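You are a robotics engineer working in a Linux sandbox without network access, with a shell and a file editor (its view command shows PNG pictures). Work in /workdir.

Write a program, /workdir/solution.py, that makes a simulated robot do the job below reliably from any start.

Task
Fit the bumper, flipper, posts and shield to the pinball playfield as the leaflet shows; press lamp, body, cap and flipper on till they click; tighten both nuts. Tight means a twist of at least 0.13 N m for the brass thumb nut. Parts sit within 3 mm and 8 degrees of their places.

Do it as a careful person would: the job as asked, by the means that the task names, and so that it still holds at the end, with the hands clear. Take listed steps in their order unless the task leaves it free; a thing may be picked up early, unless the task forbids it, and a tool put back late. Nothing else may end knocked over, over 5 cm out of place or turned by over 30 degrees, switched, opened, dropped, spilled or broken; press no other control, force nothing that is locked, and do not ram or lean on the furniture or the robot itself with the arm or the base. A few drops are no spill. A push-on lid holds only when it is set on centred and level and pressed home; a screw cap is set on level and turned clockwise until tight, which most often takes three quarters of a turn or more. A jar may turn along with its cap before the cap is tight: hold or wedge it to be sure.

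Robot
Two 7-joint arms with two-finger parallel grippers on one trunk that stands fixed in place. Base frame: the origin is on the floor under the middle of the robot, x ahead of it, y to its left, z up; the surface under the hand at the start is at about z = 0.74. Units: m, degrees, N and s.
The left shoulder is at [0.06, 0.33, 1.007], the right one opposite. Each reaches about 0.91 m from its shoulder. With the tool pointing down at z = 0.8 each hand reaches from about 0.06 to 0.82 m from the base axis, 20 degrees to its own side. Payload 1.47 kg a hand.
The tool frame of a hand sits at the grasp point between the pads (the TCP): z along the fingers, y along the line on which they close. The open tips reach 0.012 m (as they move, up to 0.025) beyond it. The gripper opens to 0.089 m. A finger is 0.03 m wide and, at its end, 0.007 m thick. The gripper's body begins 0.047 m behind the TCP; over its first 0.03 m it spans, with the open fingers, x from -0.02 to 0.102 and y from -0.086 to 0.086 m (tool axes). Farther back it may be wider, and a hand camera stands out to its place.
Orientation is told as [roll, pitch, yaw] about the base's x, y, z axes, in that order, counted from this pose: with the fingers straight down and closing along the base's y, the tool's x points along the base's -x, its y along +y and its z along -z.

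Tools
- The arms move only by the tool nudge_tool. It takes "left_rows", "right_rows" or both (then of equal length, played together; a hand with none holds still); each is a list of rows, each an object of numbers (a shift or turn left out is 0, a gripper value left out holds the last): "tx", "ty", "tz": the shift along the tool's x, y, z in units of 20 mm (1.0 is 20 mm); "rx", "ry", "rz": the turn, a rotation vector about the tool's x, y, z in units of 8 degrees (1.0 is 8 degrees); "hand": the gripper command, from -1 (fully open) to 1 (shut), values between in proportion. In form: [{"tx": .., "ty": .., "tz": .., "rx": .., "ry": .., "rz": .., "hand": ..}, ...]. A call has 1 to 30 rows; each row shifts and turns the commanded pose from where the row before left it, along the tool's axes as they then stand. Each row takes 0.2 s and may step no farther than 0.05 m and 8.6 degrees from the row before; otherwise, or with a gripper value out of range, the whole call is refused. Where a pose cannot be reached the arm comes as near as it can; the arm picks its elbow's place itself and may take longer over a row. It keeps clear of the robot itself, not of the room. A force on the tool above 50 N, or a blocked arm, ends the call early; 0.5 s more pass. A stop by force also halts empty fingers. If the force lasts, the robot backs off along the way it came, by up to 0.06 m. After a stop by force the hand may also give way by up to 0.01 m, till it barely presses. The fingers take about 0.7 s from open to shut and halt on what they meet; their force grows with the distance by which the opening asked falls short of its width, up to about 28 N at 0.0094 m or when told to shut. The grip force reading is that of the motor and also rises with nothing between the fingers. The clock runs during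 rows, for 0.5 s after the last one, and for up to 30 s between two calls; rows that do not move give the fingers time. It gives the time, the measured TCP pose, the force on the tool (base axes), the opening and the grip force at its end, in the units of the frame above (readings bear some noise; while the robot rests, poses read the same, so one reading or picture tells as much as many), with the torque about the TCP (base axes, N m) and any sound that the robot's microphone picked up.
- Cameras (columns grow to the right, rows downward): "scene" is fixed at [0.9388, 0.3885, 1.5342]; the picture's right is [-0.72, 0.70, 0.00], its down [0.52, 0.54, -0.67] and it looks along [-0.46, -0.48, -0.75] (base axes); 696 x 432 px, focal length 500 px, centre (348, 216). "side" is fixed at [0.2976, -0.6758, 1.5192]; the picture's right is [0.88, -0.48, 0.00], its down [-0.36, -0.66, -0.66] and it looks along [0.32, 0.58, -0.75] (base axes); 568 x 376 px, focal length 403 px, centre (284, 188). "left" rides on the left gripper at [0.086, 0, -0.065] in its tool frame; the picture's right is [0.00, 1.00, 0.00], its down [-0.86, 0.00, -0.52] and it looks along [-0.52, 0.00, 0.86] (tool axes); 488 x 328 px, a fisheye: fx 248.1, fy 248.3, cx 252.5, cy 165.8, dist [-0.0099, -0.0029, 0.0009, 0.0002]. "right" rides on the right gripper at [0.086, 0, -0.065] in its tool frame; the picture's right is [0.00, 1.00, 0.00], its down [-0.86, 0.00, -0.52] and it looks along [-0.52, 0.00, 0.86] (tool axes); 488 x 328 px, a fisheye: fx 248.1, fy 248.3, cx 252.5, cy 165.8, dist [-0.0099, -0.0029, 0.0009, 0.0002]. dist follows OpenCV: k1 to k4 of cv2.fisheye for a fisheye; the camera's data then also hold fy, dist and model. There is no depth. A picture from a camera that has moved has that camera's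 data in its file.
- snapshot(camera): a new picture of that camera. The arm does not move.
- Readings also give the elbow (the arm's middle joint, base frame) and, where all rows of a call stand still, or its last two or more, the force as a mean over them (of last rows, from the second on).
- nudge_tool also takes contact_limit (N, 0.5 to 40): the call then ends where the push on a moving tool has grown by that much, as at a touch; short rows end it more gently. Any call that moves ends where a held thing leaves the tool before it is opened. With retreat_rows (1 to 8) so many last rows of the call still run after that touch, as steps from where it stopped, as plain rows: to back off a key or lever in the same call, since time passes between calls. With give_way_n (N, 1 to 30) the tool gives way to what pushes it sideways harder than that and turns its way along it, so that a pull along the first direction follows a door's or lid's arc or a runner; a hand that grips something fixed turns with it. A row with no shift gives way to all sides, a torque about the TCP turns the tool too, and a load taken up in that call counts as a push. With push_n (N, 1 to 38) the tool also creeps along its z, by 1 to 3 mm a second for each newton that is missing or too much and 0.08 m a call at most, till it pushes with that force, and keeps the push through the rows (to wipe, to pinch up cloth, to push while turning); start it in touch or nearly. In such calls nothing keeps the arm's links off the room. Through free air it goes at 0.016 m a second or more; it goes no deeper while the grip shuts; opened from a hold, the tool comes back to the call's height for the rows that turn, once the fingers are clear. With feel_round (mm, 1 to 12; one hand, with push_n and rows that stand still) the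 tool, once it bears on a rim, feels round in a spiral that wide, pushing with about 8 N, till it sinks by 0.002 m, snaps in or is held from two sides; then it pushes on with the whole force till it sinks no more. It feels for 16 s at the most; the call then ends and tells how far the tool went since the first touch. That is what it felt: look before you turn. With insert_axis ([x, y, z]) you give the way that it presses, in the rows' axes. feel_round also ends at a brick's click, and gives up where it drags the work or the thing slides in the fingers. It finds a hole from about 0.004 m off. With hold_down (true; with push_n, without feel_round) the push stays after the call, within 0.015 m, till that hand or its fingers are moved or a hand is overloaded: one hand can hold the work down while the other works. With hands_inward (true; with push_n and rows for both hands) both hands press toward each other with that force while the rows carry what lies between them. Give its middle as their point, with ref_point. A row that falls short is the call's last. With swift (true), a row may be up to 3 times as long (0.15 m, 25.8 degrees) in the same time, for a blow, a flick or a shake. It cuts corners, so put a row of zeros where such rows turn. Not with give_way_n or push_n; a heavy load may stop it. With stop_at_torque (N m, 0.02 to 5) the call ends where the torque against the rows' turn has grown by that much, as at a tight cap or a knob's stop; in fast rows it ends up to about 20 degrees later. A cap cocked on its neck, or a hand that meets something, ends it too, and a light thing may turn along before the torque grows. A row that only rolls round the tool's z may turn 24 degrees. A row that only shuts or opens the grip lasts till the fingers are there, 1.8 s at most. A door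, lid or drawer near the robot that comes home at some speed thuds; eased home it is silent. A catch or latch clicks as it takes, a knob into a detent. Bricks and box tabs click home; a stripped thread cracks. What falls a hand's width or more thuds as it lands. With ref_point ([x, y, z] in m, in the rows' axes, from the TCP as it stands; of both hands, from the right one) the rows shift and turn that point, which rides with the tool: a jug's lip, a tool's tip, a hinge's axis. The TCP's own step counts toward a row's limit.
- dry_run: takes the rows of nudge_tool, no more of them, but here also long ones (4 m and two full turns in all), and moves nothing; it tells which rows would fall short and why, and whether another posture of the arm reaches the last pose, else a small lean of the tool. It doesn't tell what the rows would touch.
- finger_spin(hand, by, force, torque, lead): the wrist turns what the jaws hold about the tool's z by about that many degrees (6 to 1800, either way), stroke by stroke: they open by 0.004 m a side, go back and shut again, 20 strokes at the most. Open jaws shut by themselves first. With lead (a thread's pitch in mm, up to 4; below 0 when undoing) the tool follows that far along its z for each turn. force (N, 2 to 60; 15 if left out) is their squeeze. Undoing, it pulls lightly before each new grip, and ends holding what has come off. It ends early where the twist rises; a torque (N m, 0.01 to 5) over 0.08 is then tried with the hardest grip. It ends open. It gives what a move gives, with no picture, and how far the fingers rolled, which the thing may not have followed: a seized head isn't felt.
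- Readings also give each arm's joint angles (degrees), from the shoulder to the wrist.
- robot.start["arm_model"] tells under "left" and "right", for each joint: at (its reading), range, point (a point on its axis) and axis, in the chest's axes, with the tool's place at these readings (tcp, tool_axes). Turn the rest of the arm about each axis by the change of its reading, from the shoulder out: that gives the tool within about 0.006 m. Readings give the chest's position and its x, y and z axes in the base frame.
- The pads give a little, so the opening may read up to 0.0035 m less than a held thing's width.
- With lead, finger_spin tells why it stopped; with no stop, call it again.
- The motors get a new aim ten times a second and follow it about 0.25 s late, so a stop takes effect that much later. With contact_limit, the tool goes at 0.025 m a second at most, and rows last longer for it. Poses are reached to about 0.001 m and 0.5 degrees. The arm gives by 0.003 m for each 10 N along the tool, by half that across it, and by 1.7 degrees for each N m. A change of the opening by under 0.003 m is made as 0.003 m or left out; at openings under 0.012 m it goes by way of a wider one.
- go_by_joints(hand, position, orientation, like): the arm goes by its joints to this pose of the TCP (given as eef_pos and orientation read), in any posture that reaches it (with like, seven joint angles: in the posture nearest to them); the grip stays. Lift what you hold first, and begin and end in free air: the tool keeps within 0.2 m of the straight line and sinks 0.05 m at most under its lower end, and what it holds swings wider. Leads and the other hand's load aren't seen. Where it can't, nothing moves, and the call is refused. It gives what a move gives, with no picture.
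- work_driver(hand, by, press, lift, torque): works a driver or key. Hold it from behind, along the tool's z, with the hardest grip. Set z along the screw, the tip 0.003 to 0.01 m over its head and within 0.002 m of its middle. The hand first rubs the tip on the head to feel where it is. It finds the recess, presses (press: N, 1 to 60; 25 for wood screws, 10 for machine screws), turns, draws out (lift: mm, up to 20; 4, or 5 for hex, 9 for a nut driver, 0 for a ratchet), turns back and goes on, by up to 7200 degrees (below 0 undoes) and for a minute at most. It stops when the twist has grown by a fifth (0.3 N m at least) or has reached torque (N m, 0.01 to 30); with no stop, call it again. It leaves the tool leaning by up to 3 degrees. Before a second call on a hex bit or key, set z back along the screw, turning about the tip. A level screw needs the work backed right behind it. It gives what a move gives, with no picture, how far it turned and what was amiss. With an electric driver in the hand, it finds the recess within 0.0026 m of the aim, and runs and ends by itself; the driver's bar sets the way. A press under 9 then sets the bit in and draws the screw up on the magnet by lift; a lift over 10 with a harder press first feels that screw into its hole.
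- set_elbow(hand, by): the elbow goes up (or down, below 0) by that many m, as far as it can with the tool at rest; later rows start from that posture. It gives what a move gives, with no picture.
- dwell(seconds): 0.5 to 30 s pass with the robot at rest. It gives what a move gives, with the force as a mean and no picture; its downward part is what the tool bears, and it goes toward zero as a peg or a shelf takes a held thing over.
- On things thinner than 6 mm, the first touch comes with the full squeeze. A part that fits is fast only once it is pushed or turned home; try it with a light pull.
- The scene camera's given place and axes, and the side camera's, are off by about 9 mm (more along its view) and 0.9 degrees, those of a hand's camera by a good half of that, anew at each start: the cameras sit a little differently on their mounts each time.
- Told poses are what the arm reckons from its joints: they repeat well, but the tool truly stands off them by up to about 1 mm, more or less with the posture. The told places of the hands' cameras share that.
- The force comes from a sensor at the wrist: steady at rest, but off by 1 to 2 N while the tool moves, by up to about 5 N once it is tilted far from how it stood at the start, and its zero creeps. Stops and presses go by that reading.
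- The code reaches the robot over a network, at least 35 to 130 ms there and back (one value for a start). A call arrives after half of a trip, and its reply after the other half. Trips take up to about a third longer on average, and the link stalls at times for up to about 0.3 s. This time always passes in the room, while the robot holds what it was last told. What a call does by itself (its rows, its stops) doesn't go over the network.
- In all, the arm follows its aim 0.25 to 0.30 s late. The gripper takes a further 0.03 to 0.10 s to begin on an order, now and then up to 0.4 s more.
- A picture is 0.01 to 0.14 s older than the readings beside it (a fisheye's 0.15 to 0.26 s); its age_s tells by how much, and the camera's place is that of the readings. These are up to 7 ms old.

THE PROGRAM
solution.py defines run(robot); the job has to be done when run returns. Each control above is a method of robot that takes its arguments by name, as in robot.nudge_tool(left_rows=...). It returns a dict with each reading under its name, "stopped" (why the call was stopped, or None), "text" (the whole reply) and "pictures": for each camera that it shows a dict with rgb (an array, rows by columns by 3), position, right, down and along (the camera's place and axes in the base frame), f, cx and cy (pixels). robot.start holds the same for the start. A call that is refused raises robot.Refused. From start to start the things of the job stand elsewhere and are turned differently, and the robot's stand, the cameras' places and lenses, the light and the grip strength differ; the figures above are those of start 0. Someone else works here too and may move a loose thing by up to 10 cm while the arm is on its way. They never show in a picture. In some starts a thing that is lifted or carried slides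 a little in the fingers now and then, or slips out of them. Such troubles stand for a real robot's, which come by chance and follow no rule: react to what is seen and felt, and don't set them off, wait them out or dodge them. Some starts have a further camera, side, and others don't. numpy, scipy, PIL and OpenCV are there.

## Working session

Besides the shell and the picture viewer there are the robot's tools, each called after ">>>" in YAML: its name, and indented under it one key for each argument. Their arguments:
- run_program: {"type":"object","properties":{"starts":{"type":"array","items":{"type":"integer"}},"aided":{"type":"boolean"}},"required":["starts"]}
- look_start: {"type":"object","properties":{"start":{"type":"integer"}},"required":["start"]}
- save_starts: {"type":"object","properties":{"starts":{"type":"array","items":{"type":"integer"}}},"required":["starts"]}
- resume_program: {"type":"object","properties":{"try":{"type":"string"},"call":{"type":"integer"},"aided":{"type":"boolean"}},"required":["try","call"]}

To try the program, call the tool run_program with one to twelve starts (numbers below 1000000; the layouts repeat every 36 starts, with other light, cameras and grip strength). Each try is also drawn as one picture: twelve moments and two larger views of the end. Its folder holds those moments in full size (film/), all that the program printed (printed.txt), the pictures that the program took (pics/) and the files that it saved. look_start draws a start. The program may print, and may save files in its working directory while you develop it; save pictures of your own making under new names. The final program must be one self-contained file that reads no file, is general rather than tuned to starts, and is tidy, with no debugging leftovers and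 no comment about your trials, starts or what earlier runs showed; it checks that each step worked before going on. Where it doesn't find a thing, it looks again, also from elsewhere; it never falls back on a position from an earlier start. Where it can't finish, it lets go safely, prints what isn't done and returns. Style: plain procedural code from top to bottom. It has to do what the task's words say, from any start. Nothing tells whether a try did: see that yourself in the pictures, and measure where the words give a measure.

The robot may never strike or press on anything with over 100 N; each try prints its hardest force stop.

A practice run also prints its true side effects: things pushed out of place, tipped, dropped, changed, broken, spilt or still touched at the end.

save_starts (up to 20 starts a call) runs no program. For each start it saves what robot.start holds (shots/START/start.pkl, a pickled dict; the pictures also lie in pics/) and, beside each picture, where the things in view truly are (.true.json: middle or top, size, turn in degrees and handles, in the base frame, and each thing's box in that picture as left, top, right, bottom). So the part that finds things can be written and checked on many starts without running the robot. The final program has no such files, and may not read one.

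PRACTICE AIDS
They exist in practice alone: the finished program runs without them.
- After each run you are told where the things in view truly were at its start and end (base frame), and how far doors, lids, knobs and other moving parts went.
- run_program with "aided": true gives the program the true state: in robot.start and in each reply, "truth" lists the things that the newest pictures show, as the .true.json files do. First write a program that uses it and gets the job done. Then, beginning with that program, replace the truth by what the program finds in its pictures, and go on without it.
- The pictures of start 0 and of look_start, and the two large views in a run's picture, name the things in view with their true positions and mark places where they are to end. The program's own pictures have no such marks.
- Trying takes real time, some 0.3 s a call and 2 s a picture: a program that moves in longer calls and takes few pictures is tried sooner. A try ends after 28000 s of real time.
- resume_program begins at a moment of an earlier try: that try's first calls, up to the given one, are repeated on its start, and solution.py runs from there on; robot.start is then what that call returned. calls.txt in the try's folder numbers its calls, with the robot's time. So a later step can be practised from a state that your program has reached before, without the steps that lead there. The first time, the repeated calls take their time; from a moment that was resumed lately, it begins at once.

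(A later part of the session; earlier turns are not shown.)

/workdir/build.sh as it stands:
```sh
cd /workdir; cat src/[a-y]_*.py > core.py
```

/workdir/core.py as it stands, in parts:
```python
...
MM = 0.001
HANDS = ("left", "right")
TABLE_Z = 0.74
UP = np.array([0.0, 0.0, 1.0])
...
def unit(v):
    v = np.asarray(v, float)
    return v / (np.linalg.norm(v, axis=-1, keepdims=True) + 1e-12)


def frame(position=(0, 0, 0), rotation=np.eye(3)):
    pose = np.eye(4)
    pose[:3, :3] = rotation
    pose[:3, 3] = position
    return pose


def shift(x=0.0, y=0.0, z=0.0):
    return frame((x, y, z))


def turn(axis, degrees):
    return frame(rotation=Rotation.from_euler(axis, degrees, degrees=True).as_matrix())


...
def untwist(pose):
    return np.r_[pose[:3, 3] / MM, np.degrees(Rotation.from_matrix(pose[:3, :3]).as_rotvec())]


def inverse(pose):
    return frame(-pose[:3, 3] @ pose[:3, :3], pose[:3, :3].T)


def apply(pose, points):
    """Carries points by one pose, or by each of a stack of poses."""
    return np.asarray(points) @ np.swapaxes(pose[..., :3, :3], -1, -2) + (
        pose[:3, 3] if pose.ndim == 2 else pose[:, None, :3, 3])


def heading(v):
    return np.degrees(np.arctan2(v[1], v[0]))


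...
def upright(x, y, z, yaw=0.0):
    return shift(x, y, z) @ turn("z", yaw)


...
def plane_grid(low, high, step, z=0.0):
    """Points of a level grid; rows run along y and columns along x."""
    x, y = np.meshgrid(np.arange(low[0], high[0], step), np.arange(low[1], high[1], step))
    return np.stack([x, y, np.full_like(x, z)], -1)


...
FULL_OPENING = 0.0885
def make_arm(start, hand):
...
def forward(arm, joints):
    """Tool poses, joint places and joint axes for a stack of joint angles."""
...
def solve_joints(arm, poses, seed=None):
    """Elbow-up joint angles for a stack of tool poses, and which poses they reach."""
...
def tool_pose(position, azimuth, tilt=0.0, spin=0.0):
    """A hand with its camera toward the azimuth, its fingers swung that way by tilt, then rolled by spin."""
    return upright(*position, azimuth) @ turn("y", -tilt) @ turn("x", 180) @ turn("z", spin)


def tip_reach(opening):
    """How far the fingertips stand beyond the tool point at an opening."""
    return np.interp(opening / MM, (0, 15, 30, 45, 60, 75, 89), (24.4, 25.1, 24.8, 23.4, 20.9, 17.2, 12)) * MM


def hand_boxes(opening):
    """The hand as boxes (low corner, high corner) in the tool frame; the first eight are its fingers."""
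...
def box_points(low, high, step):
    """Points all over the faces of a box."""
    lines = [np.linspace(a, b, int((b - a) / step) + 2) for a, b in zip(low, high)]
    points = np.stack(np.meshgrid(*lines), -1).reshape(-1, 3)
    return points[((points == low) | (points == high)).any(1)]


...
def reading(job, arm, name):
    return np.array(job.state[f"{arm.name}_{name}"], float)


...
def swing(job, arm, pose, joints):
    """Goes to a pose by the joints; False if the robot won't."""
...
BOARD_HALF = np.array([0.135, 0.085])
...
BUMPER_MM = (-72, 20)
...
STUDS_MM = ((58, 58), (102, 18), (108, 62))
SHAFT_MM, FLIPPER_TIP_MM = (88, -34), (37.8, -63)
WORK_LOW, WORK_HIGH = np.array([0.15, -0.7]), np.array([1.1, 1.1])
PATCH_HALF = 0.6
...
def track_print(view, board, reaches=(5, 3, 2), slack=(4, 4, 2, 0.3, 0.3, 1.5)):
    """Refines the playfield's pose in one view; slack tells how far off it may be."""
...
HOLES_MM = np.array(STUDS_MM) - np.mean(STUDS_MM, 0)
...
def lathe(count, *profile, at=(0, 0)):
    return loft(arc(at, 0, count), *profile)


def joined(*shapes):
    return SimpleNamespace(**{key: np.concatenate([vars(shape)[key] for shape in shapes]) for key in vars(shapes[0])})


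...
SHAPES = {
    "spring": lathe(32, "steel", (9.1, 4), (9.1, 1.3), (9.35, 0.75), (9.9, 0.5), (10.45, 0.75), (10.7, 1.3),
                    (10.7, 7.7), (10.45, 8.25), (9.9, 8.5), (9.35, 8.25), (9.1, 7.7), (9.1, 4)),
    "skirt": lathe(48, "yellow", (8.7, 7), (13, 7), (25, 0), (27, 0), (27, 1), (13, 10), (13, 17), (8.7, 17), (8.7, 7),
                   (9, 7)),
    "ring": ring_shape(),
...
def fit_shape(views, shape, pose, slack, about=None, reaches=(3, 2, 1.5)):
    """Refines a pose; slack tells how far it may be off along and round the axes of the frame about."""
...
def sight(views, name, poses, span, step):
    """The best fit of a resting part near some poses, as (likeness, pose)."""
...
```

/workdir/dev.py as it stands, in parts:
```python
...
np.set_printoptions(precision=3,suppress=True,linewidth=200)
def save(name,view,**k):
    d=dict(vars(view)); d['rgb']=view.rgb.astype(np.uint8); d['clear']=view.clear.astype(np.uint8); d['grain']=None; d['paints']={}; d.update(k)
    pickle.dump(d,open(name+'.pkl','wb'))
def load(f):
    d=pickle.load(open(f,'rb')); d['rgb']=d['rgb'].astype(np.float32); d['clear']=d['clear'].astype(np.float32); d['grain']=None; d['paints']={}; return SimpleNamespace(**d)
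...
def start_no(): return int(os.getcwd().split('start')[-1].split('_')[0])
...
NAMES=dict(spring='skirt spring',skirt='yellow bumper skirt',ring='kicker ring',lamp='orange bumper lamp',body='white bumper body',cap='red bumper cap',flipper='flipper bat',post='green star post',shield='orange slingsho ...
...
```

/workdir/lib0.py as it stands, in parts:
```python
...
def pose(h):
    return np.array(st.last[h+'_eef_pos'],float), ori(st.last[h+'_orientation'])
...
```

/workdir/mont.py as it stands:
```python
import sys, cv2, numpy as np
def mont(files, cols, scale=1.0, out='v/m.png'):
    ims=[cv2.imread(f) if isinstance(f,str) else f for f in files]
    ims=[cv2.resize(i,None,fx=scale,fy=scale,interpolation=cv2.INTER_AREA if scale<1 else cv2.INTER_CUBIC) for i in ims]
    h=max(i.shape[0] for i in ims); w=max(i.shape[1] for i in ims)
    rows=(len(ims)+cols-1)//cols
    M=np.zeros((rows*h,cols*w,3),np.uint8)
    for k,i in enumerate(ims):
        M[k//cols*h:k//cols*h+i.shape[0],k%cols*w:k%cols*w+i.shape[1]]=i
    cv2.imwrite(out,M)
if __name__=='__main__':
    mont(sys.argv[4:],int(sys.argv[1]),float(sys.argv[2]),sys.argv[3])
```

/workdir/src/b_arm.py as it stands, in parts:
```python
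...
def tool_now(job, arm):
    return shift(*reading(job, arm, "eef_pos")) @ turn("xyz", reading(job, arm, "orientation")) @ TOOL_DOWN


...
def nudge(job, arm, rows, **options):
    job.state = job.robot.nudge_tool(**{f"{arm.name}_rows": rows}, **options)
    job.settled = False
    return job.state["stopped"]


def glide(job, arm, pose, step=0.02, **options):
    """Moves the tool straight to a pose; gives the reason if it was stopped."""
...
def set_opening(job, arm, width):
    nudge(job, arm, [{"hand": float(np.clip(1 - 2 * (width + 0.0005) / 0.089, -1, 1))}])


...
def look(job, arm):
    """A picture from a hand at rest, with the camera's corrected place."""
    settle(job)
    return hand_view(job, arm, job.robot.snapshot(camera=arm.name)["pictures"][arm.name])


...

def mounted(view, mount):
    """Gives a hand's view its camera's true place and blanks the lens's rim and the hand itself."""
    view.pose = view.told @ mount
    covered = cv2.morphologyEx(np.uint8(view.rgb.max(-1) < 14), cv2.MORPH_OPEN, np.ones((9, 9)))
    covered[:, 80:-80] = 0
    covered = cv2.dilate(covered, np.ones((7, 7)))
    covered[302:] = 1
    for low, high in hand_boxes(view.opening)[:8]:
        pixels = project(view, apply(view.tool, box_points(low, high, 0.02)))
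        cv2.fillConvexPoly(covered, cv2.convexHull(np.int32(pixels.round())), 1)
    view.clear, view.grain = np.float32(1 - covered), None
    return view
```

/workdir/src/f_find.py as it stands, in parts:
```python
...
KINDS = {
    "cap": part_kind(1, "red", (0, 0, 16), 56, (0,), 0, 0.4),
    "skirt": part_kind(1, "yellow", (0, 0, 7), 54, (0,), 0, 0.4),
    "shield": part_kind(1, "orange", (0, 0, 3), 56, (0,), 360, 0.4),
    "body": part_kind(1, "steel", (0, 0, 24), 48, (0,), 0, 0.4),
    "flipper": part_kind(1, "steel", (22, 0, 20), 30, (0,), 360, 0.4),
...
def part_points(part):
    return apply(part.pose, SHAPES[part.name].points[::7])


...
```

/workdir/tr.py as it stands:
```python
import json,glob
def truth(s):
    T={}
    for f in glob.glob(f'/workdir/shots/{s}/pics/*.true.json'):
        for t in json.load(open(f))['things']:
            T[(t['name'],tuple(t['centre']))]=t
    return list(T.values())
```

```bash
cd /workdir && python3 - <<'E'
from tr import *
import collections
for s in range(36):
    T=truth(s); b=[t for t in T if 'playfield piece' in t['name']][0]
    from dev import KIND
    o=[(t['name'][:14],t['centre'][:2],t['foot_top_z'][1]) for t in T if t['name'] not in KIND and 'playfield' not in t['name'] and t['foot_top_z'][1]>0.78]
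    if o: print(s,b['centre'][:2],o)
E
cat runs/009_start0/calls.txt | head -30; python3 -c "
import pickle
s=pickle.load(open('/workdir/shots/0/start.pkl','rb')); print(s.keys()); print(s['arm_model']['left'])"
```

```text
31 [0.521, 0.388] [('pinball leafle', [0.794, 0.559], 1.005)]
1 4.2 s go_by_joints
2 5.7 s nudge_tool
3 7.8 s go_by_joints
4 8.9 s dwell
5 9.0 s snapshot
6 11.5 s go_by_joints
7 12.6 s dwell
8 12.7 s snapshot
9 15.2 s go_by_joints
10 16.3 s dwell
11 16.4 s snapshot
12 18.2 s go_by_joints
13 19.3 s dwell
14 19.4 s snapshot
15 21.9 s go_by_joints
16 23.0 s dwell
17 23.0 s snapshot
18 25.7 s go_by_joints
19 26.7 s dwell
20 26.8 s snapshot
21 31.9 s go_by_joints
22 33.0 s dwell
23 33.1 s snapshot
24 35.6 s go_by_joints
25 36.7 s dwell
26 36.7 s snapshot
27 38.9 s go_by_joints
28 39.9 s dwell
29 40.0 s snapshot
30 42.4 s go_by_joints
dict_keys(['stopped', 'text', 'clock', 'left_eef_pos', 'left_orientation', 'left_force', 'left_ft_torque', 'left_opening', 'left_finger_force', 'left_joint angles', 'left_elbow', 'right_eef_pos', 'right_orientation', 'right_force', 'right_ft_torque', 'right_opening', 'right_finger_force', 'right_joint angles', 'right_elbow', 'chest position', 'chest axes', 'pictures', 'arm_model'])
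{'at': [50.86, -18.62, -13.23, 115.29, -4.22, 82.88, -141.16], 'range': [[-175.0, 175.0], [-116.0, 118.0], [-175.0, 175.0], [-3.0, 181.0], [-175.0, 175.0], [-95.0, 178.0], [-175.0, 175.0]], 'point': [[0.06, 0.33, 0.0], [0.06, 0.33, 0.0], [0.0009, 0.4026, 0.2777], [0.0408, 0.3726, 0.294], [0.3166, 0.1579, 0.3283], [0.3166, 0.1579, 0.3283], [0.3758, 0.1103, 0.2313]], 'axis': [[0.0, 0.0, -1.0], [0.7756, 0.6312, 0.0], [0.2016, -0.2477, -0.9476], [0.6182, 0.7826, -0.0731], [-0.773, 0.6222, 0.1238], [0.627, 0.779, 0.0], [-0.0001, 0.0001, 1.0]], 'slides': [False, False, False, False, False, False, False], 'tcp': [0.3758, 0.1103, 0.0815], 'tool_axes': [[-1.0, -0.0003, -0.0001], [-0.0003, 1.0, -0.0001], [0.0001, -0.0001, -1.0]]}
```

```bash
cd /workdir && python3 - <<'E'
from tr import *
from mont import mont
import os
L=sorted(([t for t in truth(s) if 'playfield piece' in t['name']][0]['centre'][1],s) for s in range(36))
print(L)
fs=[f'shots/{s}/pics/000_side.png' for y,s in L if os.path.exists(f'shots/{s}/pics/000_side.png')][:4]
print(fs)
mont(fs,2,1.0)
E
```

```text
[(-0.142, 27), (-0.139, 23), (-0.131, 25), (-0.129, 8), (-0.111, 14), (-0.088, 26), (-0.087, 5), (-0.082, 0), (-0.077, 7), (-0.058, 12), (-0.056, 13), (-0.053, 6), (-0.041, 28), (-0.04, 19), (-0.036, 35), (-0.028, 2), (-0.018, 20), (-0.01, 32), (0.003, 15), (0.004, 17), (0.037, 22), (0.042, 30), (0.054, 9), (0.054, 24), (0.06, 16), (0.064, 1), (0.068, 18), (0.075, 10), (0.112, 11), (0.113, 33), (0.128, 21), (0.176, 4), (0.191, 29), (0.201, 34), (0.243, 3), (0.388, 31)]
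['shots/27/pics/000_side.png', 'shots/23/pics/000_side.png', 'shots/25/pics/000_side.png', 'shots/8/pics/000_side.png']
```

View /workdir/v/m.png

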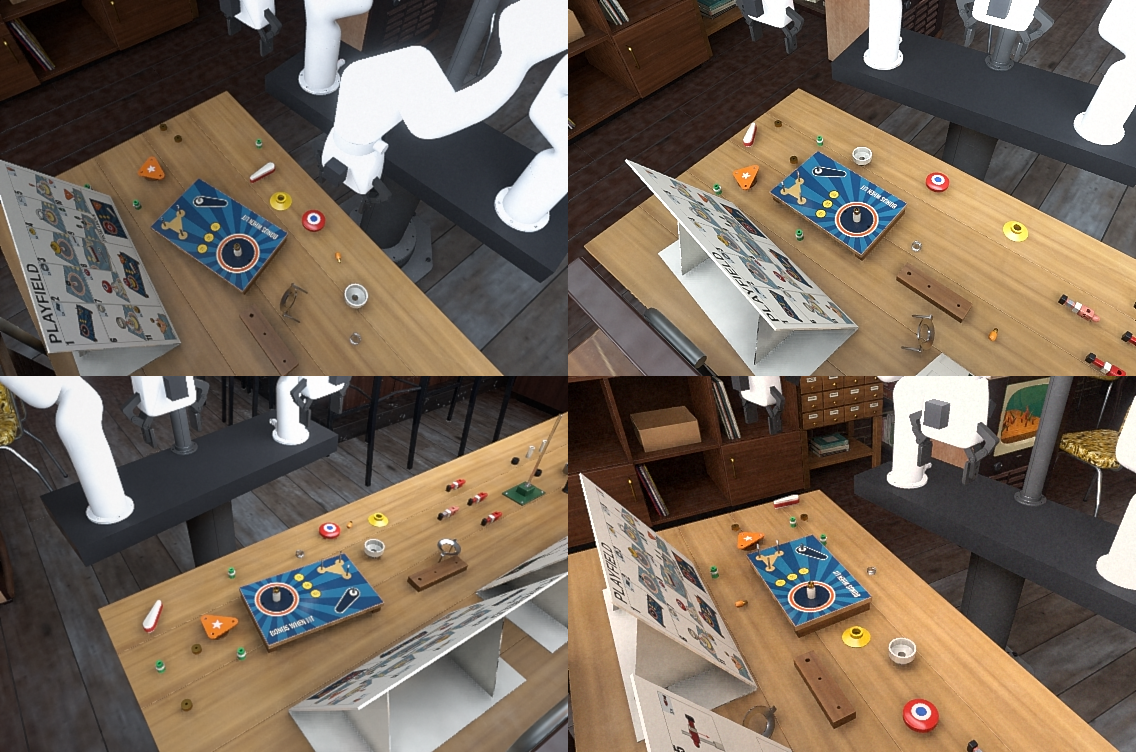

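```bash
cd /workdir && cat > src/g_room.py <<'E'


# ---------------------------------------------------------------- what stands in the way

MARGINS_MM = (1, 2, 4, 7, 12, 20)
PINS = joined(
    lathe(24, "white", (8, 0), (8, 21), "brass", (6.3, 21), (6.3, 33), (4.45, 33), (4.45, 25), at=BUMPER_MM),
    lathe(12, "steel", (3.2, 1), (3.2, 17), (0, 17), at=SHAFT_MM),
    *(lathe(10, "steel", (2, 0), (2, top), (0, top), at=stud) for stud, top in zip(STUDS_MM, (30, 36, 36))))


def disc(radius):
    return cv2.getStructuringElement(cv2.MORPH_ELLIPSE, (2 * radius + 1,) * 2)


def make_relief(job, without=None):
    """Height maps of all that stands on the table, widened by each of the margins."""
    clouds = [part_points(part) for part in job.parts if part is not without]
    clouds += [apply(job.board, plane_grid(-BOARD_HALF, BOARD_HALF + MM, 2 * MM)), apply(job.board, PINS.points)]
    slope = plane_grid((-0.008, -0.22), (0.2, 0.221), 3 * MM)
    slope[..., 2] = np.interp(slope[..., 0], (-0.008, 0.128), (0.002, 0.27))
    clouds += [apply(leaflet, slope) for leaflet in job.leaflets]
    points = np.vstack([cloud.reshape(-1, 3) for cloud in clouds] + [job.clutter])
    size = np.int32(np.round((WORK_HIGH - WORK_LOW) / MM))
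    heights = np.full(size[::-1], TABLE_Z, np.float32)
    cells = np.clip(np.int32(np.round((points[:, :2] - WORK_LOW) / MM)), 0, size - 1)
    np.maximum.at(heights, (cells[:, 1], cells[:, 0]), points[:, 2])
    x, y = (WORK_LOW[i] + MM * np.arange(size[i]) for i in (0, 1))
    heights[np.ix_(abs(y - job.board[1, 3]) > PATCH_HALF + 0.06, x > 0.4)] = 1.04
    relief = [cv2.morphologyEx(heights, cv2.MORPH_CLOSE, np.ones((5, 5)))]
    for step in np.diff((0,) + MARGINS_MM):
        relief.append(cv2.dilate(relief[-1], disc(step)))
    return relief[1:]


def margin(relief, points):
    """For each of some point sets the sideways room, in millimetres, by which it clears the relief."""
    points = np.float32(points)
    cells = np.clip(np.int32((points[..., :2] - WORK_LOW) / MM + 0.5), 0, np.array(relief[0].shape[::-1]) - 1)
    sets, near = np.nonzero(points[..., 2] < relief[-1][cells[..., 1], cells[..., 0]] + MM)
    room = np.full(len(points), MARGINS_MM[-1])
    for heights, narrower in reversed(list(zip(relief, (0,) + MARGINS_MM))):
        room[sets[points[sets, near, 2] < heights[cells[sets, near, 1], cells[sets, near, 0]] + MM]] = narrower
    return room


def hand_points(*openings):
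    """Points on the fingers at some openings and, with room to spare, on the hand and its wrist."""
    points = [box_points(*box, step) for opening in openings
              for box, step in zip(hand_boxes(opening), 2 * (0.004, 0.007, 0.01, 0.015))]
    points += [box_points(low - 0.005, high + 0.005, 0.016) for low, high in hand_boxes(0)[8:]]
    return np.vstack(points + [box_points((-0.05, -0.06, -0.3), (0.05, 0.06, -0.19), 0.025)])


def forearm_points(arm, joints):
    """Points on the forearm for a stack of joint angles."""
    places = forward(arm, joints)[1]
    spine = np.linspace(places[:, 3], places[:, 4], 9, axis=1)
    return (spine[:, :, None] + 0.06 * unit(box_points((-1, -1, -1), (1, 1, 0), 1.1))).reshape(len(joints), -1, 3)


# ---------------------------------------------------------------- travelling

CARRY_Z = 0.865
HIGH_Z = 1.09


def park_pose(arm):
    return tool_pose((0.27, 0.56 * arm.side, HIGH_Z), 45 * arm.side)


def drawn_in(arm, joints):
    """The same bearing and roll, with the hand high and near the shoulder."""
    posture = solve_joints(arm, tool_pose((*arm.shoulder[:2] + (0.36, 0), HIGH_Z), 0)[None])[0][0]
    posture[0] = -arm.side * heading(forward(arm, joints[None])[1][0, 4] - arm.shoulder)
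    posture[6] = joints[6]
    return posture


def route_is_clear(arm, relief, points, route):
    """Whether joint moves through these postures keep at least as clear as their ends are."""
    joints = np.vstack([np.linspace(a, b, int(abs(b - a)[:6].max() / 1.5 + abs(b - a)[6] / 10) + 2)
                        for a, b in zip(route, route[1:])])
    room = margin(relief, np.hstack([apply(forward(arm, joints)[0], points), forearm_points(arm, joints)]) - 0.012 * UP)
    return room.min() >= min(room[0], room[-1]) and (room[3:-3] > 0).all()


def travel(job, arm, pose, relief):
    """Takes the hand through free air to a pose, once the other hand is out of the way."""
    other = job.arms[HANDS[arm.name == "left"]]
    parking = np.allclose(pose, park_pose(arm))
    if not parking and np.linalg.norm(other.aim[:3, 3] - park_pose(other)[:3, 3]) > 0.02:
        travel(job, other, park_pose(other), relief)
    (goal,), (reached,) = solve_joints(arm, pose[None])
    if not reached:
        return False
    now = reading(job, arm, "joint angles")
    points = hand_points(reading(job, arm, "opening"))
    if arm.held is not None:
        points = np.vstack([points, apply(arm.held.in_hand, SHAPES[arm.held.name].points[::5])])
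    first, second = drawn_in(arm, now), drawn_in(arm, goal)
    clear = (stops for stops in ([], [second], [first]) if route_is_clear(arm, relief, points, [now, *stops, goal]))
    for stops in itertools.chain(clear, [[first, second]]):
        if all(swing(job, arm, forward(arm, stop[None])[0][0], stop) for stop in stops) and swing(job, arm, pose, goal):
            return True
    return False


def raised(poses):
    """Tool poses lifted straight up to where hand and load pass over the work."""
    poses = poses.copy()
    poses[..., 2, 3] = np.maximum(poses[..., 2, 3] + 0.05, CARRY_Z + 0.06)
    return poses
E
cat > src/h_plan.py <<'E'


# ---------------------------------------------------------------- choosing how to hold a part

def grip(point, width, depth, azimuths=(0,), floor=1.5, cost=0.0):
    """Where the pads take a part, in its own frame and in millimetres.

    The tips reach a depth past the point and stay above the floor; the camera faces one of the azimuths.
    """
    return SimpleNamespace(point=np.array(point) * MM, width=width * MM, depth=depth * MM, azimuths=azimuths,
                           floor=floor * MM, cost=cost)


def shield_grip(corner):
    """From a corner of the shield to the side across from it."""
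    first, second = np.delete(HOLES_MM, corner, 0)
    along = unit(second - first)
    across = first + along * ((HOLES_MM[corner] - first) @ along) - HOLES_MM[corner]
    return grip((*HOLES_MM[corner] + across / 2, 1.5), np.linalg.norm(across) + 19, 6,
                (heading(along), heading(-along)), floor=-12, cost=float(corner == 2))


GRIPS = {
    "spring": [grip((0, 0, 5.5), 21.4, 4)],
    "skirt": [grip((0, 0, 14.5), 26, 4, floor=10.5)],
    "ring": [grip((0, 0, 42.5), 73.8, 7, (90, 270))],
    "lamp": [grip((0, 0, 16.5), 12.8, 5)],
    "body": [grip((0, 0, 25), 48.2, 6)],
    "cap": [grip((0, 0, 11), 55.6, 5)],
    "flipper": [grip((0, 0, 10), 25, 6, (0, 180)), grip((26, 0, 10), 77.5, 6, (90, 270), cost=1.5)],
    "post": [grip((0, 0, 14), 17.2, 7)],
    "shield": [shield_grip(corner) for corner in (0, 1)],
    "nut": [grip((0, 0, 9), 20, 5)],
}
TILTS = (0, 10, -10, 20, -20, 28.5, -28.5, 36, -36, 45, 57, 64)


def open_width(width):
    return min(width + 0.014, FULL_OPENING)


def tilt_of(pose):
    return np.degrees(np.arccos(np.clip(pose[2, 2], -1, 1)))


def holds_of(part):
    """The ways to hold a part as it lies, with the simplest first; each has the tool's pose in the part's frame."""
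    holds = []
    level = tilt_of(part.pose) < 8
    for spot in GRIPS[part.name]:
        point, tip = apply(part.pose, spot.point), tip_reach(spot.width)
        floor = max(TABLE_Z + 1.5 * MM, level * (part.pose[2, 3] + spot.floor))
        for azimuth, tilt in itertools.product(spot.azimuths if level else (90, 270), TILTS):
            options = []
            for aside in np.array((0, 4, -4, 8, -8, 11, -11, 12.5, -12.5)) * MM:
                tool = tool_pose(point, heading(part.pose[:, 0]) + azimuth, tilt) @ shift(aside, 0, spot.depth - tip)
                tool[2, 3] += max(floor - apply(tool, [(-0.015, 0, tip), (0.015, 0, tip)])[:, 2].min(), 0)
                x, _, z = apply(inverse(tool), point)
                inset = min(0.015 - abs(x), tip - z)
                local = inverse(part.pose) @ tool
                cost = spot.cost + 0.004 / max(inset, 1e-4) + abs(x) / 0.05
                cost += (tilt / 60) ** 2 + (180 - tilt_of(local)) / 30
                options.append(SimpleNamespace(tool=local, width=spot.width, cost=cost, inset=inset))
            holds += sorted(options, key=lambda hold: hold.cost)[:1 if level else 3]
    return sorted((hold for hold in holds if hold.inset > 1.5 * MM), key=lambda hold: hold.cost)


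def variants(name, pose):
    """The poses in which a part, as it lies or is seated, is just the same."""
    if KINDS[name].period == 0:
        return np.array([pose @ turn("z", yaw) for yaw in range(0, 360, 15 if abs(pose[2, 2]) > 0.99 else 360)])
    return np.array([pose @ turn("z", yaw) for yaw in range(0, 360, KINDS[name].period if pose[2, 2] > 0.99 else 360)])


def easiest(arm, relief, tools, points):
    """The cost and the index of the tool pose that an arm takes with the most ease and room."""
    outward = tools.copy()
    outward[:, :3, 3] += 0.012 * unit((tools[:, :3, 3] - 0.25 * tools[:, :3, 2] - arm.shoulder) * (1, 1, 0))
    joints, reached = solve_joints(arm, np.concatenate([outward, raised(outward)]))
    joints, usable = joints[:len(tools)], np.flatnonzero(reached.reshape(2, -1).all(0))
    costs = np.full(len(tools), np.inf)
    if len(usable):
        joints = joints[usable]
        room = margin(relief, np.hstack([apply(tools[usable], points), forearm_points(arm, joints)]))
        spare = np.minimum(joints - arm.limits[:, 0], arm.limits[:, 1] - joints)
        costs[usable] = np.where((room > 0) & (spare.min(1) > 8), 0, np.inf) + 4 / np.maximum(room, 1)
        costs[usable] += (joints[:, 6] / 250) ** 2 + (joints[:, 4] / 90) ** 2 + (15 / spare.min(1)) ** 2
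    return costs.min(), costs.argmin()


def plan_move(job, relief, part, goals, limit=np.inf):
    """The easiest way for one hand to take a part to one of some poses, or None."""
    best = None
    starts = variants(part.name, part.pose)
    for hold in holds_of(part):
        points = hand_points(hold.width, open_width(hold.width))
        for arm in job.arms.values():
            if hold.cost + 0.5 < limit:
                cost, start = easiest(arm, relief, starts @ hold.tool, points)
                if hold.cost + cost + 0.25 < limit:
                    more, goal = easiest(arm, relief, goals @ hold.tool, points)
                    if hold.cost + cost + more < limit:
                        limit = hold.cost + cost + more
                        best = SimpleNamespace(arm=arm, hold=hold, start=starts[start], goal=goals[goal], cost=limit)
    return best


# ---------------------------------------------------------------- the leaflet's steps

def step(name, at, seat, entry, yaw=0, click=False):
    """A part's place on the playfield, with its height in millimetres when seated and when it first meets its pin."""
    return SimpleNamespace(name=name, seat=upright(*np.array((*at, seat)) * MM, yaw), rise=(entry - seat) * MM,
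                           click=click, part=None, done=False)


def leaflet_steps():
    return [step("spring", BUMPER_MM, 0, 33), step("skirt", BUMPER_MM, 2, 33), step("ring", BUMPER_MM, -22, 8),
            step("lamp", BUMPER_MM, 24, 33, click=True), step("body", BUMPER_MM, 19, 50, click=True),
            step("cap", BUMPER_MM, 45, 53, click=True), step("flipper", SHAFT_MM, 1, 17, 210, click=True),
            *(step("post", stud, 0, 36) for stud in STUDS_MM), step("shield", np.mean(STUDS_MM, 0), 24, 36),
            *(step("nut", stud, 27, 36) for stud in STUDS_MM[1:])]
E
sed -i 's/SHAPES\[part.name\].points\[::7\])/SHAPES[part.name].points)/' src/f_find.py
./build.sh
cat > t25.py <<'E'
from dev import *
from tr import truth
import sys
st=pickle.load(open('shots/0/start.pkl','rb'))
def fake_job(s):
    T=truth(s); b=[t for t in T if 'playfield piece' in t['name']][0]
    j=pickle.load(open(f'v/job{s}.pkl','rb'))
    return j
for s in map(int,sys.argv[1:]):
    job=fake_job(s); job.arms={h:make_arm(st,h) for h in HANDS}; job.clutter=np.zeros((0,3))
    print('layout',s,[p.name for p in job.parts].__len__())
    for p in job.parts: p.placed=False
    for sp in leaflet_steps():
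        c=[p for p in job.parts if p.name==sp.name and not p.placed]
        if not c: print(' missing',sp.name); continue
        p=c[0]; t0=time.time(); rel=make_relief(job,p); t1=time.time()
        pl=plan_move(job,rel,p,variants(p.name,job.board@sp.seat))
        if pl is None: print(f'  {sp.name:8s} NONE',p.pose[:3,3],f'{t1-t0:.1f} {time.time()-t1:.1f}')
        else:
            a=pl.start@pl.hold.tool; b=pl.goal@pl.hold.tool
            print(f'  {sp.name:8s} {pl.arm.name:5s} cost {pl.cost:.2f} hold {pl.hold.cost:.2f} inset {pl.hold.inset*1e3:.1f} tilt {np.degrees(np.arcsin(a[2,0])):.0f}/{np.degrees(np.arcsin(b[2,0])):.0f} az {heading(a[:,0]):.0f}/{heading(b[:,0]):.0f}',p.pose[:2,3],f'{t1-t0:.1f} {time.time()-t1:.1f}')
        p.pose=job.board@sp.seat; p.placed=True
E
python3 -c "
import pickle
from dev import *
j=pickle.load(open('v/job0.pkl','rb')); print(vars(j).keys())"; python3 t25.py 0 1
```

```text
dict_keys(['board', 'leaflets', 'parts', 'table'])
layout 0 13
  spring   right cost 3.45 hold 1.16 inset 3.5 tilt 0/0 az 45/22 [0.458 0.056] 0.1 0.2
  skirt    left  cost 2.36 hold 1.01 inset 4.0 tilt -0/-0 az -6/-23 [0.518 0.285] 0.1 0.1
  ring     right cost 6.67 hold 1.74 inset 7.0 tilt -36/22 az 177/-10 [0.676 0.109] 0.0 1.0
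  lamp     NONE [0.579 0.266 0.746] 0.0 1.6
  body     right cost 1.32 hold 0.67 inset 6.0 tilt 0/0 az 50/22 [0.511 0.175] 0.0 0.1
  cap      right cost 2.44 hold 0.80 inset 5.0 tilt 0/-0 az 0/157 [ 0.484 -0.049] 0.0 0.2
  flipper  right cost 1.77 hold 0.67 inset 6.0 tilt 0/0 az 22/-68 [ 0.448 -0.294] 0.0 0.1
  post     right cost 1.95 hold 0.57 inset 7.0 tilt 0/0 az 16/22 [ 0.447 -0.198] 0.0 0.2
  post     right cost 1.90 hold 0.57 inset 7.0 tilt 0/0 az -0/22 [ 0.497 -0.275] 0.0 0.2
  post     right cost 1.85 hold 0.57 inset 7.0 tilt 0/0 az -15/7 [ 0.636 -0.406] 0.0 0.1
  shield   right cost 2.97 hold 0.67 inset 6.0 tilt -0/0 az -9/-16 [ 0.599 -0.308] 0.0 0.6
  nut      right cost 1.84 hold 0.80 inset 5.0 tilt -0/0 az 59/22 [ 0.721 -0.299] 0.0 0.1
  nut      right cost 1.68 hold 0.80 inset 5.0 tilt -0/0 az -15/7 [ 0.513 -0.453] 0.0 0.1
layout 1 13
  spring   left  cost 3.54 hold 1.14 inset 3.5 tilt -0/-0 az -18/-21 [0.426 0.178] 0.0 0.2
  skirt    left  cost 2.35 hold 1.01 inset 4.0 tilt 0/-0 az 16/-21 [0.483 0.449] 0.0 0.1
  ring     left  cost 3.10 hold 1.94 inset 7.0 tilt -20/38 az 17/9 [0.619 0.267] 0.0 0.6
  lamp     NONE [0.597 0.406 0.746] 0.0 1.5
  body     left  cost 1.36 hold 0.67 inset 6.0 tilt 0/0 az -13/-21 [0.477 0.246] 0.0 0.0
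  cap      left  cost 2.58 hold 1.17 inset 5.0 tilt 10/10 az 30/-21 [0.526 0.132] 0.0 0.2
  flipper  NONE [ 0.776 -0.208  0.74 ] 0.0 0.7
  post     right cost 2.68 hold 1.35 inset 7.0 tilt 20/20 az 34/24 [0.506 0.063] 0.0 0.3
  post     right cost 2.23 hold 0.93 inset 7.0 tilt 10/10 az 14/24 [ 0.658 -0.147] 0.0 0.2
  post     right cost 2.80 hold 1.35 inset 7.0 tilt 20/20 az 15/24 [ 0.522 -0.245] 0.0 0.4
  shield   right cost 4.48 hold 1.84 inset 6.0 tilt 29/28 az -15/1 [ 0.805 -0.135] 0.0 0.6
  nut      right cost 2.09 hold 1.17 inset 4.9 tilt 10/10 az 14/24 [ 0.524 -0.154] 0.1 0.1
  nut      right cost 3.57 hold 2.63 inset 4.4 tilt 36/36 az 0/24 [ 0.88  -0.237] 0.0 0.2
```

```bash
cd /workdir && python3 - <<'E'
import re
s=open('src/b_arm.py').read()
s=s.replace('''def mounted(view, mount):
    """Gives a hand's view its camera's true place and blanks the lens's rim and the hand itself."""''','''def mounted(view, mount, fingers=True):
    """Gives a hand's view its camera's true place and blanks the lens's rim and the hand itself."""''')
s=s.replace("for low, high in hand_boxes(view.opening)[:8]:","for low, high in hand_boxes(view.opening)[:8 * fingers]:")
open('src/b_arm.py','w').write(s)
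s=open('src/h_plan.py').read()
s=s.replace("options.append(SimpleNamespace(tool=local, width=spot.width, cost=cost, inset=inset))","options.append(SimpleNamespace(tool=local, point=spot.point, width=spot.width, cost=cost, inset=inset))")
open('src/h_plan.py','w').write(s)
E
./build.sh
cat >> dev.py <<'E'
import builtins
def note(*a):
    with open('log.txt','a') as f: print(*[round(float(x),4) if isinstance(x,(float,np.floating)) else x for x in a],file=f)
builtins.note=note; builtins.save=save
def known_job(robot,s=None):
    "job with offline survey results"
    s=start_no() if s is None else s
    st=pickle.load(open(f'/workdir/shots/{s}/start.pkl','rb'))
    job=pickle.load(open(f'/workdir/v/job{s}.pkl','rb')); o=pickle.load(open(f'/workdir/runs/009_start{s}/out.pkl','rb'))
    job.robot=robot; job.state=robot.start; job.settled=False; job.arms={h:make_arm(st,h) for h in HANDS}; job.clutter=np.zeros((0,3))
    for a in job.arms.values(): a.aim=tool_now(job,a); a.mount=o['m'+a.name]
    for p in job.parts: p.placed=False
    return job
def tru(job,cam,names=None):
    r=job.robot.snapshot(camera=cam)
    for t in r.get('truth',[]):
        if names is None or any(n in t['name'] for n in names): note('   truth',t['name'],(apply(inverse(job.board),t['centre'])*1000).round(1),t['yaw'],t['tilt'],(np.array(t['foot_top_z'])-0.774)*1000,{k:v for k,v in t.items() if k not in('name','centre','size','yaw','tilt','foot_top_z','box')})
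E
cat > solution.py <<'E'
import sys
sys.path.insert(0,'/workdir')
from dev import *
def st(job,arm,tag):
    s=job.state; p=arm.held
    z=untwist(inverse(job.board)@tool_now(job,arm)@p.in_hand)[:3] if p is not None else apply(inverse(job.board),apply(tool_now(job,arm),(0,0,tip_reach(reading(job,arm,'opening')))))*1000
    note('  ',tag,z.round(1),'F',reading(job,arm,'force'),'op',reading(job,arm,'opening'),reading(job,arm,'finger_force'),'stop' if s['stopped'] else '',{k:v for k,v in s.items() if not k.startswith(('left_','right_','chest')) and k not in('text','pictures','truth','stopped')})
def run(robot):
    job=known_job(robot)
    for i,sp in enumerate(leaflet_steps()):
        t0=time.time()
        p=[p for p in job.parts if p.name==sp.name and not p.placed][0]
        rel=make_relief(job,p)
        pl=plan_move(job,rel,p,variants(p.name,job.board@sp.seat@shift(z=0.004*sp.click)))
        if pl is None: note(sp.name,'no plan'); continue
        arm=pl.arm; tool=pl.start@pl.hold.tool
        note(sp.name,arm.name,pl.cost)
        set_opening(job,arm,open_width(pl.hold.width))
        if not travel(job,arm,raised(tool),rel): note('travel failed'); return
        glide(job,arm,shift(z=0.045)@tool)
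        v=look(job,arm); sc,pose=sight([v],p.name,[pl.start],0.008,0.001)
        save(f'{i:02}_pre',v,name=p.name,part=pose)
        d=apply(pose,pl.hold.point)-apply(pl.start,pl.hold.point); note('   resight',sc,d*1000)
        tool=frame(d*(1,1,0))@tool
        glide(job,arm,shift(z=0.035)@tool); glide(job,arm,tool,step=0.005,contact_limit=6); st(job,arm,'down')
        set_opening(job,arm,0); st(job,arm,'grip')
        p.in_hand=inverse(tool_now(job,arm))@pose; p.in_hand[1,3]-=apply(p.in_hand,pl.hold.point)[1]; arm.held=p
        glide(job,arm,raised(tool))
        seat=inverse(job.board)@pl.goal@shift(z=-0.004*sp.click)
        hover=job.board@seat@shift(z=sp.rise+0.008)@inverse(p.in_hand)
        if not travel(job,arm,raised(pl.goal@pl.hold.tool),rel): note('travel failed'); return
        glide(job,arm,hover)
        v=look(job,arm); tr=track_print(v,job.board,(8,5,3,2),(4,4,0.5,0.2,0.2,1.5)); note('   board',tr.count,tr.share,untwist(inverse(job.board)@tr.pose))
        if tr.count>60: job.board=tr.pose
        mounted(v,arm.mount,False)
        about=v.tool@frame(apply(p.in_hand,pl.hold.point))
        sc,pose=fit_shape([v],SHAPES[p.name],v.tool@p.in_hand,(1.5,0.7,0.4,0.7,3,1),about)
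        note('   inhand',sc,untwist(inverse(about)@pose@inverse(v.tool@p.in_hand)@about))
        save(f'{i:02}_hov',v,name=p.name,part=pose,board=job.board)
        p.in_hand=inverse(v.tool)@pose
        end=job.board@seat@inverse(p.in_hand)
        glide(job,arm,shift(z=sp.rise+0.004)@end); st(job,arm,'hover')
        glide(job,arm,shift(z=-0.012)@end,step=0.002,contact_limit=4); st(job,arm,'touch')
        if i==0: note(job.state['text'])
        save(f'{i:02}_low',look(job,arm),name=p.name,part=tool_now(job,arm)@p.in_hand)
        p.pose=tool_now(job,arm)@p.in_hand
        if sp.name=='nut':
            for k in range(3):
                job.state=robot.finger_spin(hand=arm.name,by=1080,force=15,torque=0.18,lead=1.5); note(job.state['text'][:400]); st(job,arm,'spin'); tru(job,arm.name,['nut'])
                if job.state['stopped']: break
            arm.aim=tool_now(job,arm)
        elif sp.click:
            ax=(-UP@tool_now(job,arm)[:3,:3]).tolist()
            for f in (10,20,30):
                try: nudge(job,arm,[{}]*8,push_n=f,insert_axis=ax)
                except robot.Refused as e: note('refused',e); break
                st(job,arm,f'push{f}')
            arm.aim=tool_now(job,arm); p.pose=tool_now(job,arm)@p.in_hand
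        set_opening(job,arm,open_width(pl.hold.width)); arm.held=None; p.placed=True
        glide(job,arm,shift(z=0.05)@arm.aim)
        save(f'{i:02}_post',look(job,arm),name=p.name,part=p.pose); tru(job,arm.name,[NAMES[p.name]])
        glide(job,arm,raised(end))
        note('   real',time.time()-t0,'clock',job.state['clock'])
E
sed -i 's/job.board@sp.seat))/job.board@sp.seat@shift(z=0.004*sp.click)))/' t25.py; python3 t25.py 0 2 3 4| grep -E "layout|lamp|NONE"
```

```text
layout 0 13
  lamp     left  cost 6.51 hold 4.12 inset 2.3 tilt -36/54 az 34/-23 [0.579 0.266] 0.0 1.3
layout 2 13
  lamp     left  cost 6.04 hold 3.60 inset 2.9 tilt 57/-33 az -88/75 [0.538 0.304] 0.0 1.2
layout 3 13
  lamp     left  cost 6.79 hold 3.95 inset 2.4 tilt 45/-45 az -25/-30 [0.341 0.519] 0.0 1.4
layout 4 13
  lamp     left  cost 5.92 hold 3.40 inset 3.4 tilt 64/-26 az -35/-19 [0.789 0.392] 0.0 0.9
  shield   NONE [ 0.79  -0.037  0.758] 0.0 0.7
```

>>> run_program:
  starts: [0,3]
  aided: true

```text
start 0: the program crashed; ended at 11 s after 6 calls; force stops 0; side effects: none; picture: runs/010_start0/film.png
truly, at the start (base frame, m): pinball playfield piece middle [0.619, -0.082, 0.775], turned -98.0 degrees; skirt spring middle [0.458, 0.057, 0.744], turned 70.0 degrees; yellow bumper skirt middle [0.518, 0.284, 0.748], turned 152.0 degrees; kicker ring middle [0.656, 0.109, 0.753], turned -97.0 degrees; green star post middle [0.446, -0.198, 0.752], turned -137.0 degrees; green star post middle [0.635, -0.406, 0.752], turned 50.0 degrees; green star post middle [0.497, -0.276, 0.752], turned -151.0 degrees; orange slingshot shield middle [0.592, -0.301, 0.759], turned -91.0 degrees; orange bumper lamp middle [0.59, 0.273, 0.746], turned -146.0 degrees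; white bumper body middle [0.511, 0.175, 0.755], turned 91.0 degrees; red bumper cap middle [0.483, -0.049, 0.75], turned 17.0 degrees; flipper bat middle [0.424, -0.303, 0.751], turned -8.0 degrees; brass thumb nut middle [0.721, -0.299, 0.746], turned -143.0 degrees; brass thumb nut middle [0.512, -0.453, 0.746], turned -28.0 degrees; round oak rest middle [0.598, -0.308, 0.749], turned -91.0 degrees
truly, at the end (base frame, m): pinball playfield piece middle [0.619, -0.082, 0.775], turned -98.0 degrees; skirt spring middle [0.458, 0.057, 0.744], turned 70.0 degrees; yellow bumper skirt middle [0.518, 0.284, 0.748], turned 152.0 degrees; kicker ring middle [0.656, 0.109, 0.753], turned -97.0 degrees; green star post middle [0.446, -0.198, 0.752], turned -137.0 degrees; green star post middle [0.635, -0.406, 0.752], turned 50.0 degrees; green star post middle [0.497, -0.276, 0.752], turned -151.0 degrees; orange slingshot shield middle [0.592, -0.301, 0.759], turned -91.0 degrees; orange bumper lamp middle [0.59, 0.273, 0.746], turned -146.0 degrees; white bumper body middle [0.511, 0.175, 0.755], turned 91.0 degrees; red bumper cap middle [0.483, -0.049, 0.75], turned 17.0 degrees; flipper bat middle [0.424, -0.303, 0.751], turned -8.0 degrees; brass thumb nut middle [0.721, -0.299, 0.746], turned -143.0 degrees; brass thumb nut middle [0.512, -0.453, 0.746], turned -28.0 degrees; drilled oak block middle [0.751, 0.166, 0.749], turned -98.0 degrees; round oak rest middle [0.598, -0.308, 0.749], turned -91.0 degrees
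Traceback (most recent call last):
  File "solution.py", line 22, in run
    save(f'{i:02}_pre',v,name=p.name,part=pose)
    ~~~~^^^^^^^^^^^^^^^^^^^^^^^^^^^^^^^^^^^^^^^
TypeError: save() got multiple values for argument 'name'

start 3: the program crashed; ended at 11 s after 6 calls; force stops 0; side effects: none; picture: runs/010_start3/film.png
truly, at the start (base frame, m): pinball playfield piece middle [0.508, 0.243, 0.775], turned -15.0 degrees; skirt spring middle [0.417, 0.061, 0.744], turned 143.0 degrees; yellow bumper skirt middle [0.411, 0.563, 0.748], turned -94.0 degrees; kicker ring middle [0.627, 0.628, 0.762], turned 64.0 degrees; green star post middle [0.638, 0.026, 0.752], turned -14.0 degrees; green star post middle [0.709, 0.068, 0.752], turned -91.0 degrees; green star post middle [0.486, 0.052, 0.752], turned 4.0 degrees; orange slingshot shield middle [0.562, -0.021, 0.759], turned -80.0 degrees; orange bumper lamp middle [0.33, 0.526, 0.746], turned -12.0 degrees; white bumper body middle [0.494, 0.459, 0.755], turned -173.0 degrees; red bumper cap middle [0.407, 0.431, 0.75], turned -72.0 degrees; flipper bat middle [0.464, -0.024, 0.751], turned -27.0 degrees; brass thumb nut middle [0.447, -0.159, 0.746], turned 45.0 degrees; brass thumb nut middle [0.64, 0.081, 0.746], turned -157.0 degrees; round oak rest middle [0.569, -0.026, 0.749], turned -80.0 degrees; cracked player middle [0.458, 0.716, 0.75], turned -82.0 degrees
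truly, at the end (base frame, m): pinball playfield piece middle [0.508, 0.243, 0.775], turned -15.0 degrees; skirt spring middle [0.417, 0.061, 0.744], turned 143.0 degrees; yellow bumper skirt middle [0.411, 0.563, 0.748], turned -94.0 degrees; kicker ring middle [0.627, 0.628, 0.762], turned 64.0 degrees; green star post middle [0.638, 0.026, 0.752], turned -14.0 degrees; green star post middle [0.709, 0.068, 0.752], turned -91.0 degrees; green star post middle [0.486, 0.052, 0.752], turned 4.0 degrees; orange slingshot shield middle [0.562, -0.021, 0.759], turned -80.0 degrees; white bumper body middle [0.494, 0.459, 0.755], turned -173.0 degrees; red bumper cap middle [0.407, 0.431, 0.75], turned -72.0 degrees; flipper bat middle [0.464, -0.024, 0.751], turned -27.0 degrees; brass thumb nut middle [0.447, -0.159, 0.746], turned 45.0 degrees; brass thumb nut middle [0.64, 0.081, 0.746], turned -157.0 degrees; round oak rest middle [0.569, -0.026, 0.749], turned -80.0 degrees
Traceback (most recent call last):
  File "solution.py", line 22, in run
    save(f'{i:02}_pre',v,name=p.name,part=pose)
    ~~~~^^^^^^^^^^^^^^^^^^^^^^^^^^^^^^^^^^^^^^^
TypeError: save() got multiple values for argument 'name'
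```

```bash
cd /workdir && sed -i 's/def save(name,view,\*\*k):/def save(name,view,\/,**k):/' dev.py
```

```text
(no output)
```

>>> run_program:
  starts: [0]
  aided: true

```text
start 0: the program ran to its end; ended at 634 s after 278 calls; force stops 0; side effects: none; picture: runs/011_start0/film.png
truly, at the start (base frame, m): pinball playfield piece middle [0.619, -0.082, 0.775], turned -98.0 degrees; skirt spring middle [0.458, 0.057, 0.744], turned 70.0 degrees; yellow bumper skirt middle [0.518, 0.284, 0.748], turned 152.0 degrees; kicker ring middle [0.656, 0.109, 0.753], turned -97.0 degrees; green star post middle [0.446, -0.198, 0.752], turned -137.0 degrees; green star post middle [0.635, -0.406, 0.752], turned 50.0 degrees; green star post middle [0.497, -0.276, 0.752], turned -151.0 degrees; orange slingshot shield middle [0.592, -0.301, 0.759], turned -91.0 degrees; orange bumper lamp middle [0.59, 0.273, 0.746], turned -146.0 degrees; white bumper body middle [0.511, 0.175, 0.755], turned 91.0 degrees; red bumper cap middle [0.483, -0.049, 0.75], turned 17.0 degrees; flipper bat middle [0.424, -0.303, 0.751], turned -8.0 degrees; brass thumb nut middle [0.721, -0.299, 0.746], turned -143.0 degrees; brass thumb nut middle [0.512, -0.453, 0.746], turned -28.0 degrees; round oak rest middle [0.598, -0.308, 0.749], turned -91.0 degrees
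truly, at the end (base frame, m): pinball playfield piece middle [0.618, -0.084, 0.775], turned -99.0 degrees; skirt spring middle [0.649, -0.015, 0.778], turned 47.0 degrees; yellow bumper skirt middle [0.486, 0.35, 0.748], turned 149.0 degrees; kicker ring middle [0.654, -0.02, 0.79], turned 77.0 degrees; green star post middle [0.667, -0.15, 0.786], turned -144.0 degrees; green star post middle [0.663, -0.2, 0.786], turned 70.0 degrees; green star post middle [0.62, -0.188, 0.786], turned -145.0 degrees; orange slingshot shield middle [0.646, -0.172, 0.799], turned -99.0 degrees; orange bumper lamp middle [0.59, 0.273, 0.746], turned -146.0 degrees; white bumper body middle [0.511, 0.175, 0.755], turned 91.0 degrees; red bumper cap middle [0.659, -0.024, 0.819], turned 21.0 degrees; flipper bat middle [0.563, -0.142, 0.787], turned -99.0 degrees; brass thumb nut middle [0.621, -0.187, 0.807], turned 170.0 degrees; brass thumb nut middle [0.663, -0.2, 0.807], turned -15.0 degrees; round oak rest middle [0.598, -0.308, 0.749], turned -91.0 degrees; pinball leaflet middle [0.888, -0.144, 0.873], turned -94.0 degrees
refused it found no way there; nothing moved
```

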